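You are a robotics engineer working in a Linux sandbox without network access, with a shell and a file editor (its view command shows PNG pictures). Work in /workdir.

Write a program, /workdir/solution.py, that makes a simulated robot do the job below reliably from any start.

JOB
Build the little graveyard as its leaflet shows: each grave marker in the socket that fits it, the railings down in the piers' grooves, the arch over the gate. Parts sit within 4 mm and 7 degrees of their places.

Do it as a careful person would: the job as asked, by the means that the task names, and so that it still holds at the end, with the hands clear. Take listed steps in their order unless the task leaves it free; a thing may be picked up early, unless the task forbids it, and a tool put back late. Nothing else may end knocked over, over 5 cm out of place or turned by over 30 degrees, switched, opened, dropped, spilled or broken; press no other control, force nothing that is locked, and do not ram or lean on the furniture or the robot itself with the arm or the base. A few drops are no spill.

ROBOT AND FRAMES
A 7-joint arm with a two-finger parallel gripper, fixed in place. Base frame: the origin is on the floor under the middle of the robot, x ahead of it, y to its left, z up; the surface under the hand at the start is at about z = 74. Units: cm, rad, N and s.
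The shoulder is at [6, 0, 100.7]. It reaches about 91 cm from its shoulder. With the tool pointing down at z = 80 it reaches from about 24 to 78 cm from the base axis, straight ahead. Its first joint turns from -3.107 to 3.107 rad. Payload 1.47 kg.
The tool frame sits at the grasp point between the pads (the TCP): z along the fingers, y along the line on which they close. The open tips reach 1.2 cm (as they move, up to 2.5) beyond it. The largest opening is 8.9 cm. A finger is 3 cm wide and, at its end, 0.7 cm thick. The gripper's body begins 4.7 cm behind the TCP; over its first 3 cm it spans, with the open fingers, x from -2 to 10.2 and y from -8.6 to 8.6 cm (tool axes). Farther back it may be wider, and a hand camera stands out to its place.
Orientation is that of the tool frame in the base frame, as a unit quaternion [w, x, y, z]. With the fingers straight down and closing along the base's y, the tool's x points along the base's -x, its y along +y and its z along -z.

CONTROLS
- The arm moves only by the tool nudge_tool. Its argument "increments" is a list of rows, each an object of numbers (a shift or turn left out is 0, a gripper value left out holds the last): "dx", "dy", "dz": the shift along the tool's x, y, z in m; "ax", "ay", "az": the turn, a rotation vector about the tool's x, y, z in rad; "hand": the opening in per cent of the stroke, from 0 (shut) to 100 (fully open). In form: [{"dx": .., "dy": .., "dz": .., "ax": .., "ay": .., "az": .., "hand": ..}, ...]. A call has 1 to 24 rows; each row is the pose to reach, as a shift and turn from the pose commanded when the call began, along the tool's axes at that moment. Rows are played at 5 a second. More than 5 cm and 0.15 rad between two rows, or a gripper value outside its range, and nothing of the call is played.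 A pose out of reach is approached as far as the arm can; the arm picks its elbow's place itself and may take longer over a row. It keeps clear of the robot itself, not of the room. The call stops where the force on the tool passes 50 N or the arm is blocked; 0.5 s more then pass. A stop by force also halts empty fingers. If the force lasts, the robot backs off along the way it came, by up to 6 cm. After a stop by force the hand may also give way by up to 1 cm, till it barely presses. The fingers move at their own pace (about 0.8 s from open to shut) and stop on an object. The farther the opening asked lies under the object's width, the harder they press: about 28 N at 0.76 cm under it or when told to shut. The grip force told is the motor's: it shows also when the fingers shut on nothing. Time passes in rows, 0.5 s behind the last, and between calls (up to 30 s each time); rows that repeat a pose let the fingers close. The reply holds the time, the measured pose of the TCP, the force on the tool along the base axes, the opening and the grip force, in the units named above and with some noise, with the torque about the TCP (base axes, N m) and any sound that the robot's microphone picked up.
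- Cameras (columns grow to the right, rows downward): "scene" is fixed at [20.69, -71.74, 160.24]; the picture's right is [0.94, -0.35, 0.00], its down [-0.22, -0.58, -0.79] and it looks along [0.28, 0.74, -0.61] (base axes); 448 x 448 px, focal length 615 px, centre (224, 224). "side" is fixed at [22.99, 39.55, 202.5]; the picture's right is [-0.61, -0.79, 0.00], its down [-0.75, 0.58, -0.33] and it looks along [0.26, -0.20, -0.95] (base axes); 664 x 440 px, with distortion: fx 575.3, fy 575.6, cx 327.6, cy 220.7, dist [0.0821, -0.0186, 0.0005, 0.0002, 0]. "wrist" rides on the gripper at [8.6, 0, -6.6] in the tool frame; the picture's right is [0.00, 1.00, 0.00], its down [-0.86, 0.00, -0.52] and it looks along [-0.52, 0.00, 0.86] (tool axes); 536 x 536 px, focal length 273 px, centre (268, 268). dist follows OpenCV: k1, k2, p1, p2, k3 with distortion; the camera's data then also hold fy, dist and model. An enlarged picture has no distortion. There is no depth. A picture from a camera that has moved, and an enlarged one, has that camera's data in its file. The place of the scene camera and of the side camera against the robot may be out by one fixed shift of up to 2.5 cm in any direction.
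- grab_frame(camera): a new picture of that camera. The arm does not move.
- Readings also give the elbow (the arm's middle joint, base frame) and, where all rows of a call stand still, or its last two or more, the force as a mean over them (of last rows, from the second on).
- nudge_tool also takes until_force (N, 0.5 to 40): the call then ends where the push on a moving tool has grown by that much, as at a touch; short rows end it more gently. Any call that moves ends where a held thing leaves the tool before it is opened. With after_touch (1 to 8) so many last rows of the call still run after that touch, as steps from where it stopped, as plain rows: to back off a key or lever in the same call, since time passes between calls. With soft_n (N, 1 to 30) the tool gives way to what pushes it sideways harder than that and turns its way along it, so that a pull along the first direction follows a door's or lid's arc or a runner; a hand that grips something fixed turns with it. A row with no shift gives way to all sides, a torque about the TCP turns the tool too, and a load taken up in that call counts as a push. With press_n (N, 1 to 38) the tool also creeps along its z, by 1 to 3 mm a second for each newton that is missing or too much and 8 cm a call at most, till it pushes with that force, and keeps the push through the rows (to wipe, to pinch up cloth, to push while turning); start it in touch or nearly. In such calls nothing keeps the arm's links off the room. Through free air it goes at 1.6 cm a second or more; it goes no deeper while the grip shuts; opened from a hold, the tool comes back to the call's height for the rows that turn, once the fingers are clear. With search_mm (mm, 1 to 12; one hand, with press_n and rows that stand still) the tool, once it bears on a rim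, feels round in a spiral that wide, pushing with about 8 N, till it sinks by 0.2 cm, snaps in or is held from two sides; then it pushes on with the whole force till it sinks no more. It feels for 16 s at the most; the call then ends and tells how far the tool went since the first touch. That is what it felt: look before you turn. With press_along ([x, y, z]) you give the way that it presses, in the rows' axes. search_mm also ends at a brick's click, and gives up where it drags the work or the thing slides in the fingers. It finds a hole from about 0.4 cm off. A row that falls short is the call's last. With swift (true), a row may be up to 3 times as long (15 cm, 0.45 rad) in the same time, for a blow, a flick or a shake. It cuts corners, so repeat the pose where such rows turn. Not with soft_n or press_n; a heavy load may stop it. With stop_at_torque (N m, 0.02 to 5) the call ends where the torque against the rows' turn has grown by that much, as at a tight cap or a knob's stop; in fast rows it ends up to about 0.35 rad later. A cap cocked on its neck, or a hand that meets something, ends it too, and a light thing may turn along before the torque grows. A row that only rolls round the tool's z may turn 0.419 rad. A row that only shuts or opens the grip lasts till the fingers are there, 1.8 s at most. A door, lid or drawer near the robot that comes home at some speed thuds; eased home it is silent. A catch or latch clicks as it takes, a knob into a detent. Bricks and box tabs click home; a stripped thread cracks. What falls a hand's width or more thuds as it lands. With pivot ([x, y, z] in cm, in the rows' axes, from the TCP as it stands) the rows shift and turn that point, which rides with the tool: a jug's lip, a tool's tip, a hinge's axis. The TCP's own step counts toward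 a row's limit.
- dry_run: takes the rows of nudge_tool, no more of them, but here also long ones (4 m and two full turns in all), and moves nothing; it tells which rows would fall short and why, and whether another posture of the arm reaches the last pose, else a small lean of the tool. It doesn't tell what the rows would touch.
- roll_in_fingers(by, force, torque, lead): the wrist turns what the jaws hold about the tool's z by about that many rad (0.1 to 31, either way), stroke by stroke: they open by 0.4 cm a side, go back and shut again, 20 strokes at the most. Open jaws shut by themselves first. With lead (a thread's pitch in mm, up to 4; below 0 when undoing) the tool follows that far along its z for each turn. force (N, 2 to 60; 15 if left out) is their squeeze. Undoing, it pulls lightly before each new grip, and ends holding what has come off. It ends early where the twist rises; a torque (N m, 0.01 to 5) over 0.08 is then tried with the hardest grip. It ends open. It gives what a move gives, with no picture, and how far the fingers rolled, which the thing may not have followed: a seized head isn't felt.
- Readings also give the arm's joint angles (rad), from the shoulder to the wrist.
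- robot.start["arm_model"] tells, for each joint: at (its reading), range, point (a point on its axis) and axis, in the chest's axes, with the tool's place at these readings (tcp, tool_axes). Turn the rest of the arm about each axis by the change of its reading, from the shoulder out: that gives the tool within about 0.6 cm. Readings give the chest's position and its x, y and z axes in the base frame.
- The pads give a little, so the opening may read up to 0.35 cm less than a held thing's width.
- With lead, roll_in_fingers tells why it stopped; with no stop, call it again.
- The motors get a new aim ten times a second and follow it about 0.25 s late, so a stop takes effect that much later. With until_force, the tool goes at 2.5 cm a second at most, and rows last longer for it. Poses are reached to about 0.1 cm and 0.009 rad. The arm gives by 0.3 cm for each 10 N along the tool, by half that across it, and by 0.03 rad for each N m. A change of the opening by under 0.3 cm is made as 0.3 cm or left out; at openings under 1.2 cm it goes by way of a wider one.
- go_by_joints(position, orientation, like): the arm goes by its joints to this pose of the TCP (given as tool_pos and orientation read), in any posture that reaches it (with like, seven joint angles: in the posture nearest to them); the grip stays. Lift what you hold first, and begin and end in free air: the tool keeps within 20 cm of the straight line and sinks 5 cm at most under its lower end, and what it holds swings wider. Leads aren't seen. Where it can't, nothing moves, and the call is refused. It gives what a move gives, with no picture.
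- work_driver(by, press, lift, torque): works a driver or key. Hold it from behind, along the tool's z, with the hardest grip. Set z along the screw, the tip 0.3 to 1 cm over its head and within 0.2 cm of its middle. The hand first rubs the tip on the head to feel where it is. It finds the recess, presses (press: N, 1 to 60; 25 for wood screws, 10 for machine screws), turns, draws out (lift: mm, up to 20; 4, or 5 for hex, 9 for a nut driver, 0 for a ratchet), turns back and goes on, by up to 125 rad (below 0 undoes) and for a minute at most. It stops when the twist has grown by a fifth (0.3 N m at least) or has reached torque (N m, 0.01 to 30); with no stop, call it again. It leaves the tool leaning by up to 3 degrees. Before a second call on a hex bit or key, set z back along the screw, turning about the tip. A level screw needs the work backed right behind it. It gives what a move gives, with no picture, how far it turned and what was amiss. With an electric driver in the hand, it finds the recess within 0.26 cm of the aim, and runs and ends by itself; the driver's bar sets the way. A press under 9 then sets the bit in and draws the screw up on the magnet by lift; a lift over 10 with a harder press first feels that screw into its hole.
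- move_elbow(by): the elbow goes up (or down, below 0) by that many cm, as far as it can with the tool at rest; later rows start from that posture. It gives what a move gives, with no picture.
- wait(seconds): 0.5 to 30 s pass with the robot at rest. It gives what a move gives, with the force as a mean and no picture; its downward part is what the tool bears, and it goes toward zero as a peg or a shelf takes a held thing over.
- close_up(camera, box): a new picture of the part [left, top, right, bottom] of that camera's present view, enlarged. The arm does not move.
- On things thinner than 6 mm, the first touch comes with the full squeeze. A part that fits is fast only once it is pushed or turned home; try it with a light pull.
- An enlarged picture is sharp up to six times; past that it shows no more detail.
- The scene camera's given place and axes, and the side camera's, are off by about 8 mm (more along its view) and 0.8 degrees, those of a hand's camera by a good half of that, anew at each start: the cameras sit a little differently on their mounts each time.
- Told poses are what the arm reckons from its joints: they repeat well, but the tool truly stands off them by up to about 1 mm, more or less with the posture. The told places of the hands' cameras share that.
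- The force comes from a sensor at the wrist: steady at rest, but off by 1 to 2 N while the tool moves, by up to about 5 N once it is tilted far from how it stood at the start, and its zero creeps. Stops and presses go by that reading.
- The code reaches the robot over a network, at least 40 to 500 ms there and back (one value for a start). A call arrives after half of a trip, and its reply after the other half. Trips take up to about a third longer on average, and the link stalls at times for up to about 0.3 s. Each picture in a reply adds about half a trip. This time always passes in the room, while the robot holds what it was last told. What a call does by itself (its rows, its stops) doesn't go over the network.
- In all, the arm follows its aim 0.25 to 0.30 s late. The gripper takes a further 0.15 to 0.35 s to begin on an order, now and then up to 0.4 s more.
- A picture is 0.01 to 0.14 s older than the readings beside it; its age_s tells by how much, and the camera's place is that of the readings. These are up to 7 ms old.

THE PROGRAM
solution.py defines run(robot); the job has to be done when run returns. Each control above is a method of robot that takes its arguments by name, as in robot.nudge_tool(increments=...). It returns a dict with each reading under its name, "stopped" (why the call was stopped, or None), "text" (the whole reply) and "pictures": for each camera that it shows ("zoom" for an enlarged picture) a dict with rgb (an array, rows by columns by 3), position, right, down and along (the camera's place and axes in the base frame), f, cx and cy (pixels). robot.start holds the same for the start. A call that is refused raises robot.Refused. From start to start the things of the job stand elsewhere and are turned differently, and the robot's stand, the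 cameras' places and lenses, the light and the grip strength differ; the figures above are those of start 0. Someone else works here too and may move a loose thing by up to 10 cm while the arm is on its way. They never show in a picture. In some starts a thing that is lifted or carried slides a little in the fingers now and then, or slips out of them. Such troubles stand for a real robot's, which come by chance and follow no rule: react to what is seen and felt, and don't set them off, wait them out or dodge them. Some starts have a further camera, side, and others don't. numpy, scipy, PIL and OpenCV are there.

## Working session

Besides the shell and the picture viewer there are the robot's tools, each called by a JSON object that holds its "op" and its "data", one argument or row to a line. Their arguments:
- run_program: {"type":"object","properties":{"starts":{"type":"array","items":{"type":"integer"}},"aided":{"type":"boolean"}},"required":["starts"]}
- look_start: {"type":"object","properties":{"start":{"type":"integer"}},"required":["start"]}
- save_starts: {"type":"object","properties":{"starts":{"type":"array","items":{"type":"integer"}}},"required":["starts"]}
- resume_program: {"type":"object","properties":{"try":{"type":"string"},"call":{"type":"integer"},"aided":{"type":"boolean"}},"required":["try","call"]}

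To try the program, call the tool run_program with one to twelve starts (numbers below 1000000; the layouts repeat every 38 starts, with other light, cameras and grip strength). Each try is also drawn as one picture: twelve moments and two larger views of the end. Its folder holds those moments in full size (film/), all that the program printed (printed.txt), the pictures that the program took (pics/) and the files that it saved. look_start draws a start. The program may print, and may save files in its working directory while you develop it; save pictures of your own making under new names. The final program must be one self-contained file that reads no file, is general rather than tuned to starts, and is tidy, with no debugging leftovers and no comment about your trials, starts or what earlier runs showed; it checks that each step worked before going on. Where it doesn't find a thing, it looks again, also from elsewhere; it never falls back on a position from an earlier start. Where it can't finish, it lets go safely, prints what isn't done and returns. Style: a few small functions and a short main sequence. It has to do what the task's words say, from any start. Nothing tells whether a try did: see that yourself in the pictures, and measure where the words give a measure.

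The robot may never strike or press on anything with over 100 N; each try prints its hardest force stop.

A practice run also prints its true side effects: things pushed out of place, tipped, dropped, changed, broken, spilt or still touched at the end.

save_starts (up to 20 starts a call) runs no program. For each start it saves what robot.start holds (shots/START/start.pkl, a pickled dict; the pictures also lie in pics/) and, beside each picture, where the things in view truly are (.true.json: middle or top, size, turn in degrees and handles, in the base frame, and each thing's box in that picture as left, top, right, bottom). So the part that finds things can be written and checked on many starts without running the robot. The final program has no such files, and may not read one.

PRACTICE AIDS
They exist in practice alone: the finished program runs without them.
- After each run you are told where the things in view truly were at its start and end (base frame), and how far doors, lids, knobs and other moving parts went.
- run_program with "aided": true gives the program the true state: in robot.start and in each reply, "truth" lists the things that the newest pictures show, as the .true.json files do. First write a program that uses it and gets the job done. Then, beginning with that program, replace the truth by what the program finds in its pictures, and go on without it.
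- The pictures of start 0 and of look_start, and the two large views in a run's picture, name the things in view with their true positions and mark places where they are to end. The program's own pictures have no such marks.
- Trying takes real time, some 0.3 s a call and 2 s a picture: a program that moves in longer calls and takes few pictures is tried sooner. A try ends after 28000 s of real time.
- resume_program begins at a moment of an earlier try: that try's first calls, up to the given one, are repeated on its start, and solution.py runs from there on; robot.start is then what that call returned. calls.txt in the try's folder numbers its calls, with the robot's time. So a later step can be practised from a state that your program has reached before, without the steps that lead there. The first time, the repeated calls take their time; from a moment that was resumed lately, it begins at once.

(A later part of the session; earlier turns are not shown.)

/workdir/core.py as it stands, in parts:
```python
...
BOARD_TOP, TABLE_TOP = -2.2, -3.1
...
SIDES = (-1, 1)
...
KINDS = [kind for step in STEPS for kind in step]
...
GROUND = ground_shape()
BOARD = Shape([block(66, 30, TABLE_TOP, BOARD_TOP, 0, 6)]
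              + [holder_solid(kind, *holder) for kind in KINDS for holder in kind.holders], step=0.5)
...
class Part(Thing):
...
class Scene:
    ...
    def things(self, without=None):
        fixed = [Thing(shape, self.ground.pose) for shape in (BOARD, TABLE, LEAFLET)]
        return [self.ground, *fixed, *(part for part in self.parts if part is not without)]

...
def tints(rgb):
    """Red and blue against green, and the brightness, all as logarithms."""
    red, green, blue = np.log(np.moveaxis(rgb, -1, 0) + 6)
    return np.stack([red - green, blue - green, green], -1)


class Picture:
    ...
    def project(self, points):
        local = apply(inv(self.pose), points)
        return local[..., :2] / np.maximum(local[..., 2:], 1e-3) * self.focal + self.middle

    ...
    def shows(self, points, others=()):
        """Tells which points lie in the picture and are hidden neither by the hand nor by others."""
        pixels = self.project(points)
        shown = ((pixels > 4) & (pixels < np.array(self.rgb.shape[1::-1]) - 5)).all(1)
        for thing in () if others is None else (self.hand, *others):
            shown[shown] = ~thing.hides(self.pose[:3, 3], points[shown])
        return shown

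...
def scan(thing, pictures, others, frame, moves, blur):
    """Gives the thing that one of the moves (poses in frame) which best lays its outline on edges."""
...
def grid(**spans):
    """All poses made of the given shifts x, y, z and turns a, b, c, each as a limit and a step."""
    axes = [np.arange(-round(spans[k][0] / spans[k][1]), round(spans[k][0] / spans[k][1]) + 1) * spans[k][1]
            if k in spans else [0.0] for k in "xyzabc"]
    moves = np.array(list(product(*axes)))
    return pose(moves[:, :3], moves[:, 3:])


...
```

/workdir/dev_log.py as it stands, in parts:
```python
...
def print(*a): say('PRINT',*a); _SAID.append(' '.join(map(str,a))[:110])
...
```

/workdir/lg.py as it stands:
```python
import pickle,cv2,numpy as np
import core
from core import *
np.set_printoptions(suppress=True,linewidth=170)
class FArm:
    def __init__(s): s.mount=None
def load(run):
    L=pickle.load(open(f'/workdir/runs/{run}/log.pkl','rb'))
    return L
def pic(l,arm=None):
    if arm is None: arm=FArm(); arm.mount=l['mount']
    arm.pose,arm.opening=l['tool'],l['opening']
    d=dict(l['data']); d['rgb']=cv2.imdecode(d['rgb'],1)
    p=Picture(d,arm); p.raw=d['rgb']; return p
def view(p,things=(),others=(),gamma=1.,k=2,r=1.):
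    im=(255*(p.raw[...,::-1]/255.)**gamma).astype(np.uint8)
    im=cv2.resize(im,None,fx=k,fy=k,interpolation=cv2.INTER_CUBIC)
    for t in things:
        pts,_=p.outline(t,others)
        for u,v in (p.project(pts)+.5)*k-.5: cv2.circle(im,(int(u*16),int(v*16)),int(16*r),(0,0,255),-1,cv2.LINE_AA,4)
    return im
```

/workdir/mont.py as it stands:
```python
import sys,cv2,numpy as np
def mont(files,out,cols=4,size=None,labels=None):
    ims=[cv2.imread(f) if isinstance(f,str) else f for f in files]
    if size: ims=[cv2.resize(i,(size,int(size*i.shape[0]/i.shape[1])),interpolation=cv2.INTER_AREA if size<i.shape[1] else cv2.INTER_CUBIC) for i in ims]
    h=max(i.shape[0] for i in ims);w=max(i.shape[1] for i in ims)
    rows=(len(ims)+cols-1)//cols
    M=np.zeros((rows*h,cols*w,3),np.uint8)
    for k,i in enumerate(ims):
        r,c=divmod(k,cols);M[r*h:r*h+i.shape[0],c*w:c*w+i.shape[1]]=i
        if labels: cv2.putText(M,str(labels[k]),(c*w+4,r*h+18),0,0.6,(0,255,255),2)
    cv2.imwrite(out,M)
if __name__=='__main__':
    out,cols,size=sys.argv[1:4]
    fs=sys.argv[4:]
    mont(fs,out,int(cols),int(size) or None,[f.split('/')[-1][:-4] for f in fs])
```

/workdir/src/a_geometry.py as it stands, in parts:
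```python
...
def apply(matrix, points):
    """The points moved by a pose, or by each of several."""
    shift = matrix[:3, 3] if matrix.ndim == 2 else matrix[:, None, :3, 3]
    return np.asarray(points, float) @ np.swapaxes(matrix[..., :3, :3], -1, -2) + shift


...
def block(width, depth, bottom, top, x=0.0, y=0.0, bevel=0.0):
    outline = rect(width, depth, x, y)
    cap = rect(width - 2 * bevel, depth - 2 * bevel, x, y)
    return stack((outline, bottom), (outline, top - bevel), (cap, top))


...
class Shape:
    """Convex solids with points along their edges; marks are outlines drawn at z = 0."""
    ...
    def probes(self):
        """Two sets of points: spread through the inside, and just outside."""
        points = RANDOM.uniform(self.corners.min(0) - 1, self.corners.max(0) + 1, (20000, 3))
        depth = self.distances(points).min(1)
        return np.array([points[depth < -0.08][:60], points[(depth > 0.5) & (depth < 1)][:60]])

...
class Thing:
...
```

View /workdir/v/a.png

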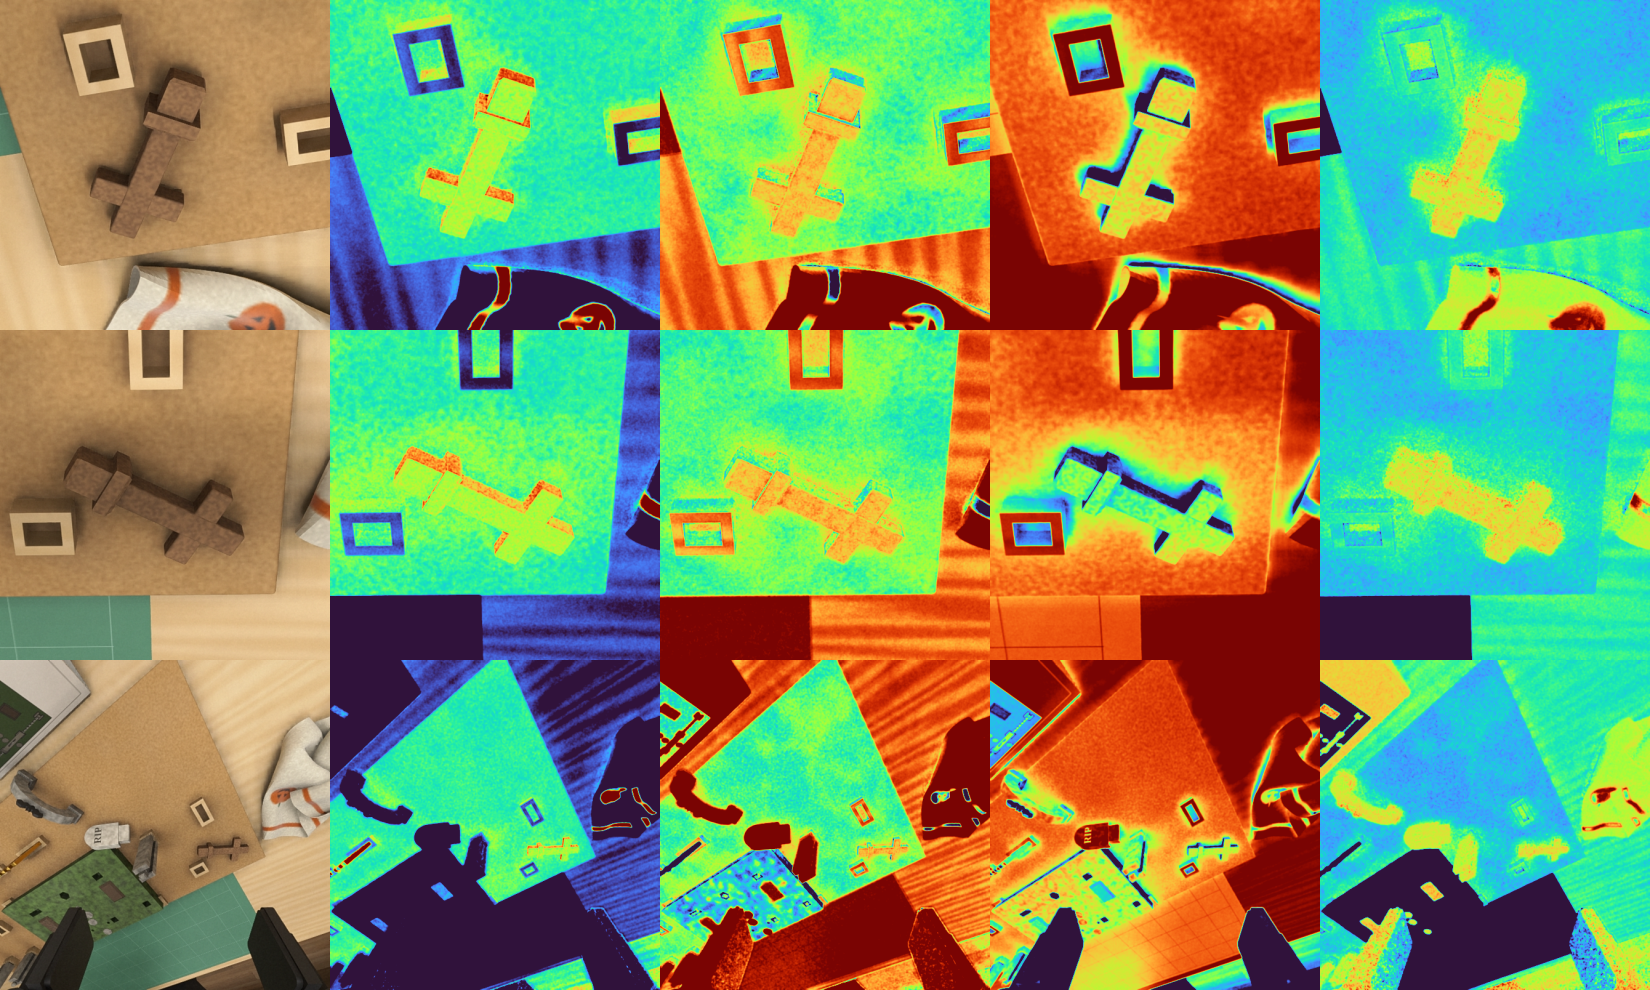

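```bash
cd /workdir && ls runs | tr '\n' ' '; cat > t24.py <<'E'
from lg import *
import glob,os
K={k.name:k for k in KINDS}
GT=pickle.load(open('v/gt.pkl','rb'))
M=np.array([[1,1,0],[1,-1,0],[0,0,1]])
R={}
def col(P,pts,others):
    v=[]
    for p in P:
        u=p.project(pts[p.shows(pts,others)]).round().astype(int); v.append(p.tints[u[:,1],u[:,0]])
    return np.vstack(v)
for f in sorted(glob.glob('runs/01[345]_*/log.pkl')):
    run=f.split('/')[1]; L=load(run)
    idx=[i for i,l in enumerate(L) if 'scene' in l]
    if not idx: continue
    i=idx[0]; g,grass,n,_=L[i]['scene']; P=[pic(l) for l in L[i-n+1:i+1]]
    nxt=[l for l in L[i+1:] if l.get('fits')]
    parts=[Part(K[n].shape,p,K[n]) for n,p in nxt[0]['fits'][0][5]]+[Part(K[nxt[0]['fits'][0][1]].shape,nxt[0]['fits'][0][3],K[nxt[0]['fits'][0][1]])]
    sc=Scene(Thing(GROUND,g),grass); sc.parts=parts
    b=apply(g,np.c_[np.linspace(-30,30,100),np.full(100,10),np.full(100,-2.2)])
    board=np.median(col(P,b,sc.things()),axis=0)
    R.setdefault('board',[]).append((run,(board-grass)@M.T,None,board@M.T))
    for p in parts:
        v=col(P,apply(p.pose,p.shape.probes[0]),sc.things(p))
        R.setdefault(p.kind.name,[]).append((run,np.percentile((v-grass)@M.T,[10,50,90],axis=0),np.percentile((v-board)@M.T,[10,50,90],axis=0)))
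    if run[:3]=='015':
      for (s,c),(name,ps) in GT.items():
        if s==run[-2:] and abs(ps[2,2])<.7:
            C=[pic(l) for l in L if tuple(l.get('close',{}).get('centre',()))==c]
            v=col(C,apply(ps,K[name].shape.probes[0]),sc.things()[:4])
            R.setdefault(name+' lying',[]).append((run,np.percentile((v-grass)@M.T,[10,50,90],axis=0),np.percentile((v-board)@M.T,[10,50,90],axis=0)))
pickle.dump(R,open('v/cols.pkl','wb'))
for n,v in R.items():
    if n=='board':
        for j in (1,3): a=np.array([x[j] for x in v]); print(n,len(v),a.min(0).round(2),a.max(0).round(2))
        continue
    for j,ref in ((1,'grass'),(2,'board')):
        a=np.array([x[j] for x in v])
        print(f'{n:18}{ref} {len(v):3}',' | '.join(f"p10 {a[:,0,c].min():5.2f} med {a[:,1,c].min():5.2f}..{a[:,1,c].max():5.2f} p90 {a[:,2,c].max():5.2f}" for c in range(3)))
E
python t24.py
```

```text
002_start1 004_start0 005_start0 006_start0 007_start0 008_start0 009_start0 010_start1 010_start2 010_start3 010_start4 010_start5 010_start6 011_start12 011_start15 011_start19 011_start21 011_start24 011_start27 011_start3 011_start30 011_start7 011_start9 012_start1 012_start2 013_start10 013_start11 013_start12 013_start13 013_start14 013_start3 013_start4 013_start5 013_start6 013_start7 013_start8 013_start9 014_start11 014_start13 014_start14 014_start15 014_start16 014_start17 014_start6 014_start7 015_start20 015_start21 015_start22 015_start23 015_start24 015_start25 015_start26 015_start27 015_start28 015_start29 015_start30 015_start31 Traceback (most recent call last):
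  File "/workdir/t24.py", line 25, in <module>
    R.setdefault(p.kind.name,[]).append((run,np.percentile((v-grass)@M.T,[10,50,90],axis=0),np.percentile((v-board)@M.T,[10,50,90],axis=0)))
                                             ~~~~~~~~~~~~~^^^^^^^^^^^^^^^^^^^^^^^^^^^^^^^^^
    return _quantile_unchecked(
        a, q, axis, out, overwrite_input, method, keepdims, weights)
    return _ureduce(a,
                    func=_quantile_ureduce_func,
    ...<5 lines>...
                    overwrite_input=overwrite_input,
                    method=method)
    r = func(a, **kwargs)
    result = _quantile(arr,
                       quantiles=q,
    ...<2 lines>...
                       out=out,
                       weights=wgt)
    slices_having_nans = np.isnan(arr[-1, ...])
                                  ~~~^^^^^^^^^
IndexError: index -1 is out of bounds for axis 0 with size 0
```

```bash
cd /workdir && sed -i 's/^        R.setdefault(p.kind.name/        if len(v): R.setdefault(p.kind.name/' t24.py && python t24.py
```

```text
board 31 [0.45 0.36 0.21] [0.48 0.39 0.41]
board 31 [-0.23  0.6   4.68] [-0.11  0.78  4.98]
tall pier         grass  62 p10  0.49 med  0.55.. 0.58 p90  0.60 | p10 -0.18 med -0.04.. 0.01 p90  0.18 | p10 -1.08 med -0.35..-0.02 p90  0.52
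tall pier         board  62 p10  0.03 med  0.08.. 0.12 p90  0.15 | p10 -0.55 med -0.42..-0.36 p90 -0.20 | p10 -1.29 med -0.64..-0.38 p90  0.11
short pier        grass  62 p10  0.51 med  0.55.. 0.58 p90  0.60 | p10 -0.17 med -0.07..-0.01 p90  0.18 | p10 -1.02 med -0.36..-0.11 p90  0.20
short pier        board  62 p10  0.04 med  0.08.. 0.12 p90  0.14 | p10 -0.55 med -0.44..-0.39 p90 -0.19 | p10 -1.26 med -0.60..-0.42 p90 -0.08
railing           grass  60 p10  0.44 med  0.54.. 0.60 p90  0.65 | p10 -0.18 med  0.05.. 0.17 p90  0.44 | p10 -1.55 med -1.03..-0.69 p90 -0.16
railing           board  60 p10 -0.03 med  0.07.. 0.14 p90  0.18 | p10 -0.56 med -0.33..-0.21 p90  0.06 | p10 -1.80 med -1.26..-0.94 p90 -0.51
gate              grass  31 p10 -0.40 med -0.04.. 0.06 p90  0.34 | p10  0.63 med  1.02.. 1.18 p90  1.72 | p10 -0.70 med -0.28..-0.03 p90  0.45
gate              board  31 p10 -0.88 med -0.52..-0.40 p90 -0.13 | p10  0.26 med  0.64.. 0.80 p90  1.35 | p10 -0.95 med -0.52..-0.39 p90  0.11
obelisk           grass  31 p10  0.62 med  0.66.. 0.69 p90  0.71 | p10 -0.72 med -0.65..-0.59 p90 -0.46 | p10 -0.87 med -0.49..-0.19 p90  0.15
obelisk           board  31 p10  0.15 med  0.19.. 0.22 p90  0.25 | p10 -1.08 med -1.02..-0.97 p90 -0.83 | p10 -1.14 med -0.76..-0.55 p90 -0.25
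headstone         grass  31 p10  0.51 med  0.55.. 0.58 p90  0.60 | p10 -0.20 med -0.07.. 0.09 p90  0.21 | p10 -0.19 med  0.12.. 0.40 p90  0.96
headstone         board  31 p10  0.06 med  0.08.. 0.12 p90  0.14 | p10 -0.57 med -0.45..-0.29 p90 -0.17 | p10 -0.54 med -0.20.. 0.08 p90  0.58
arch              grass  31 p10  0.54 med  0.57.. 0.59 p90  0.62 | p10 -0.18 med -0.14..-0.09 p90  0.15 | p10 -0.66 med -0.15.. 0.17 p90  0.57
arch              board  31 p10  0.07 med  0.10.. 0.13 p90  0.15 | p10 -0.56 med -0.51..-0.47 p90 -0.23 | p10 -0.98 med -0.39..-0.16 p90  0.17
cross             grass  20 p10  0.25 med  0.44.. 0.58 p90  0.61 | p10  0.01 med  0.32.. 0.51 p90  0.60 | p10 -0.94 med -0.64..-0.12 p90  0.30
cross             board  20 p10 -0.20 med -0.03.. 0.11 p90  0.15 | p10 -0.37 med -0.06.. 0.15 p90  0.24 | p10 -1.24 med -0.85..-0.51 p90 -0.11
headstone lying   grass   3 p10  0.56 med  0.58.. 0.58 p90  0.59 | p10 -0.19 med -0.18..-0.14 p90 -0.10 | p10  0.03 med  0.61.. 0.65 p90  0.73
headstone lying   board   3 p10  0.09 med  0.11.. 0.11 p90  0.12 | p10 -0.56 med -0.56..-0.50 p90 -0.47 | p10 -0.17 med  0.32.. 0.42 p90  0.52
obelisk lying     grass   2 p10  0.61 med  0.68.. 0.68 p90  0.70 | p10 -0.74 med -0.72..-0.71 p90 -0.18 | p10 -0.46 med -0.18.. 0.02 p90  0.28
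obelisk lying     board   2 p10  0.16 med  0.21.. 0.23 p90  0.25 | p10 -1.10 med -1.09..-1.08 p90 -0.54 | p10 -0.67 med -0.39..-0.39 p90 -0.13
railing lying     grass   7 p10  0.58 med  0.61.. 0.63 p90  0.65 | p10 -0.26 med -0.24..-0.22 p90  0.11 | p10 -1.10 med -0.55..-0.31 p90  0.02
railing lying     board   7 p10  0.10 med  0.14.. 0.16 p90  0.19 | p10 -0.64 med -0.62..-0.59 p90 -0.29 | p10 -1.49 med -0.91..-0.57 p90 -0.32
gate lying        grass   4 p10 -0.39 med -0.04..-0.01 p90  0.57 | p10 -0.13 med  0.85.. 0.95 p90  1.39 | p10 -0.46 med -0.07.. 0.47 p90  0.93
gate lying        board   4 p10 -0.85 med -0.52..-0.47 p90  0.11 | p10 -0.50 med  0.48.. 0.58 p90  1.02 | p10 -0.76 med -0.37.. 0.08 p90  0.53
tall pier lying   grass   3 p10  0.55 med  0.58.. 0.58 p90  0.61 | p10 -0.19 med -0.17..-0.16 p90 -0.01 | p10 -0.52 med  0.14.. 0.27 p90  0.50
tall pier lying   board   3 p10  0.08 med  0.11.. 0.11 p90  0.14 | p10 -0.57 med -0.55..-0.54 p90 -0.39 | p10 -0.76 med -0.11..-0.05 p90  0.17
short pier lying  grass   1 p10  0.41 med  0.58.. 0.58 p90  0.60 | p10 -0.17 med -0.16..-0.16 p90 -0.04 | p10 -0.94 med -0.20..-0.20 p90  0.10
short pier lying  board   1 p10 -0.06 med  0.11.. 0.11 p90  0.13 | p10 -0.55 med -0.53..-0.53 p90 -0.42 | p10 -1.15 med -0.41..-0.41 p90 -0.11
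cross lying       grass   2 p10  0.43 med  0.57.. 0.59 p90  0.61 | p10  0.29 med  0.32.. 0.32 p90  0.38 | p10 -0.66 med -0.08.. 0.07 p90  0.22
cross lying       board   2 p10 -0.02 med  0.12.. 0.12 p90  0.15 | p10 -0.08 med -0.05..-0.04 p90  0.02 | p10 -1.07 med -0.49..-0.22 p90 -0.07
```

```bash
cd /workdir && cat > t25.py <<'E'
from lg import *
from mont import mont
D=pickle.load(open('v/drops.pkl','rb'))
ims=[]
def br(t,l,h,gap=0.05):
    return [b for sx in SIDES for sy in SIDES for b in (block(l,t,BOARD_TOP,BOARD_TOP+h,sx*(13+gap+t-l/2),sy*(8+gap+t/2)),block(t,l,BOARD_TOP,BOARD_TOP+h,sx*(13+gap+t/2),sy*(8+gap+t-l/2)))]
S=Shape(br(.5,3,1.2))
for s,name,tilt,js in (('21','fence railing',31,(0,1,2,3)),('29','fence railing',70,(0,2))):
    L=D['015_start'+s]; g=L[8]['scene'][0]
    C=[pic(l) for l in L if l.get('close',{}).get('name')==name and l['close']['tilt']==tilt]
    for j in js: ims.append(view(C[j],[Thing(S,g),Thing(BOARD,g)],[Thing(GROUND,g)],k=1.1,r=.8))
mont(ims,'v/a.png',3)
E
python t25.py
```

```text
(no output)
```

View /workdir/v/a.png

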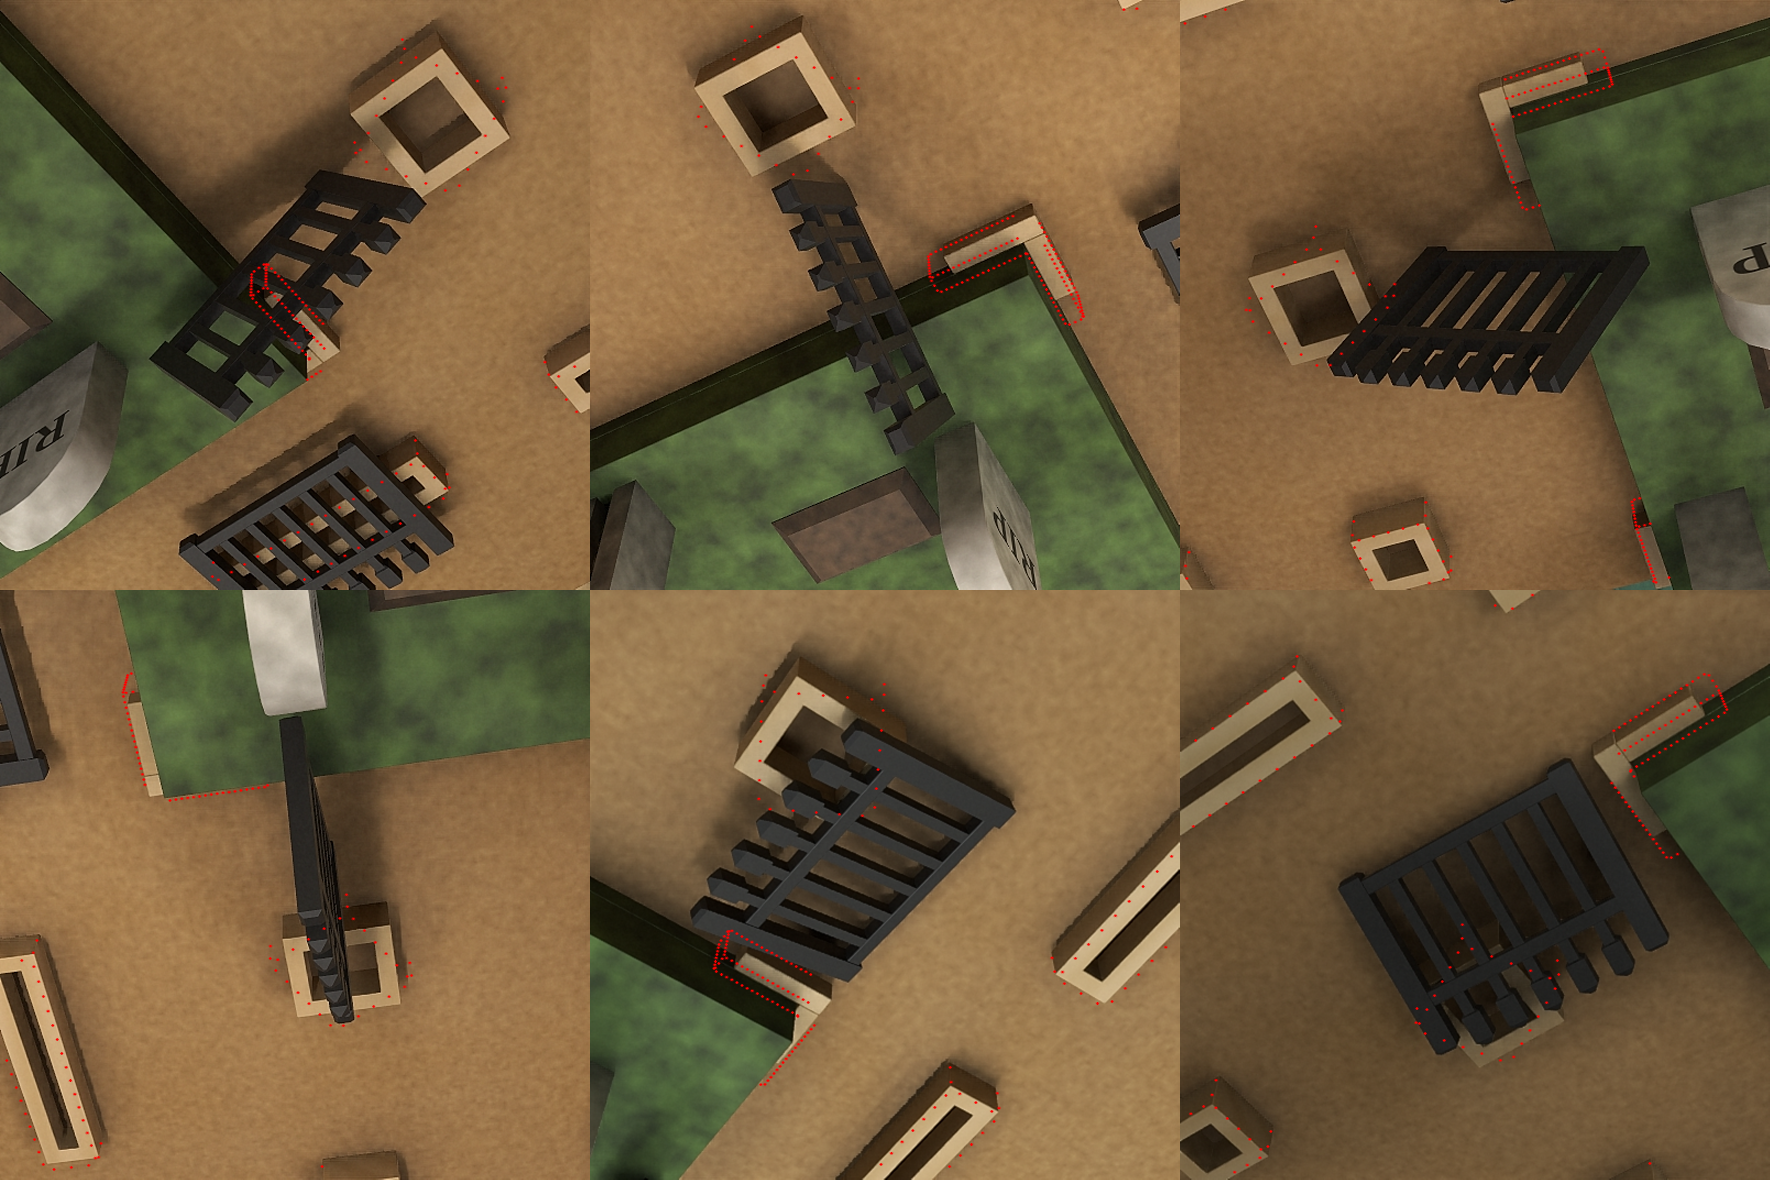

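```bash
cd /workdir && cat > t26.py <<'E'
from lg import *
import itertools
L=load('015_start24'); i=[i for i,l in enumerate(L) if 'scene' in l][0]; g=L[i]['scene'][0]
arm=FArm(); arm.mount=L[i]['mount']
P=[pic(l,arm) for l in L[2:8]]
def br(t,l,h,gap):
    return [b for sx in SIDES for sy in SIDES for b in (block(l,t,BOARD_TOP,BOARD_TOP+h,sx*(13+gap+t-l/2),sy*(8+gap+t/2)),block(t,l,BOARD_TOP,BOARD_TOP+h,sx*(13+gap+t/2),sy*(8+gap+t-l/2)))]
R=[]
for t,l,h,gap in itertools.product((.3,.4,.5),(2.3,2.5),(.8,1.,1.2),(0,.05,.1)):
    R.append((round(scan(Thing(Shape(br(t,l,h,gap)),g),P,[Thing(GROUND,g)],g,grid(),.03),3),t,l,h,gap))
print(sorted(R)[::-1][:6])
import pickle
s=pickle.load(open('shots/0/start.pkl','rb'))
for j in s['arm_model']['joints'] if 'joints' in s['arm_model'] else [s['arm_model']]: print(j)
E
python t26.py; grep -h "lower to -0.70" runs/014_start1[135]/log.txt | tr '\n' ' ' | sed 's/lower to -0.70 got//g'
```

```text
[(np.float64(0.392), 0.5, 2.5, 0.8, 0.1), (np.float64(0.37), 0.5, 2.5, 1.0, 0.1), (np.float64(0.354), 0.5, 2.3, 0.8, 0.1), (np.float64(0.342), 0.5, 2.3, 1.0, 0.1), (np.float64(0.328), 0.5, 2.5, 1.0, 0.05), (np.float64(0.326), 0.5, 2.5, 1.2, 0.05)]
{'at': [0.5777, 0.0281, 0.048, 1.91114, -0.00175, 1.20236, -2.51607], 'range': [[-3.05433, 3.05433], [-2.02458, 2.05949], [-3.05433, 3.05433], [-0.05236, 3.15905], [-3.05433, 3.05433], [-1.65806, 3.10669], [-3.05433, 3.05433]], 'point': [[6.0, 0.0, 0.0], [6.0, 0.0, 0.0], [6.69, 0.45, 29.29], [10.94, 3.52, 29.14], [39.1, 23.88, 24.03], [39.1, 23.88, 24.03], [45.26, 28.33, 14.33]], 'axis': [[0.0, 0.0, 1.0], [-0.5461, 0.8377, 0.0], [0.0236, 0.0154, 0.9996], [-0.5857, 0.8105, 0.0014], [0.7558, 0.5468, -0.3602], [-0.5862, 0.8101, -0.0003], [0.0002, -0.0003, -1.0]], 'slides': [False, False, False, False,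 False, False, False], 'tcp': [45.26, 28.33, -0.65], 'tool_axes': [[-1.0, -0.0009, -0.0002], [-0.0009, 1.0, -0.0003], [0.0002, -0.0003, -1.0]]}
    -0.08     0.02     0.02     0.08     0.04     0.07     0.05     -0.01     -0.01     0.01     0.01     0.09     0.06     -0.01     0.04     0.03     -0.02     0.07     -0.03     -0.02     -0.03     -0.06     -0.02     0.02     -0.08     0.06     0.08     0.05     -0.09     -0.01     -0.01     -0.00     0.04 
```

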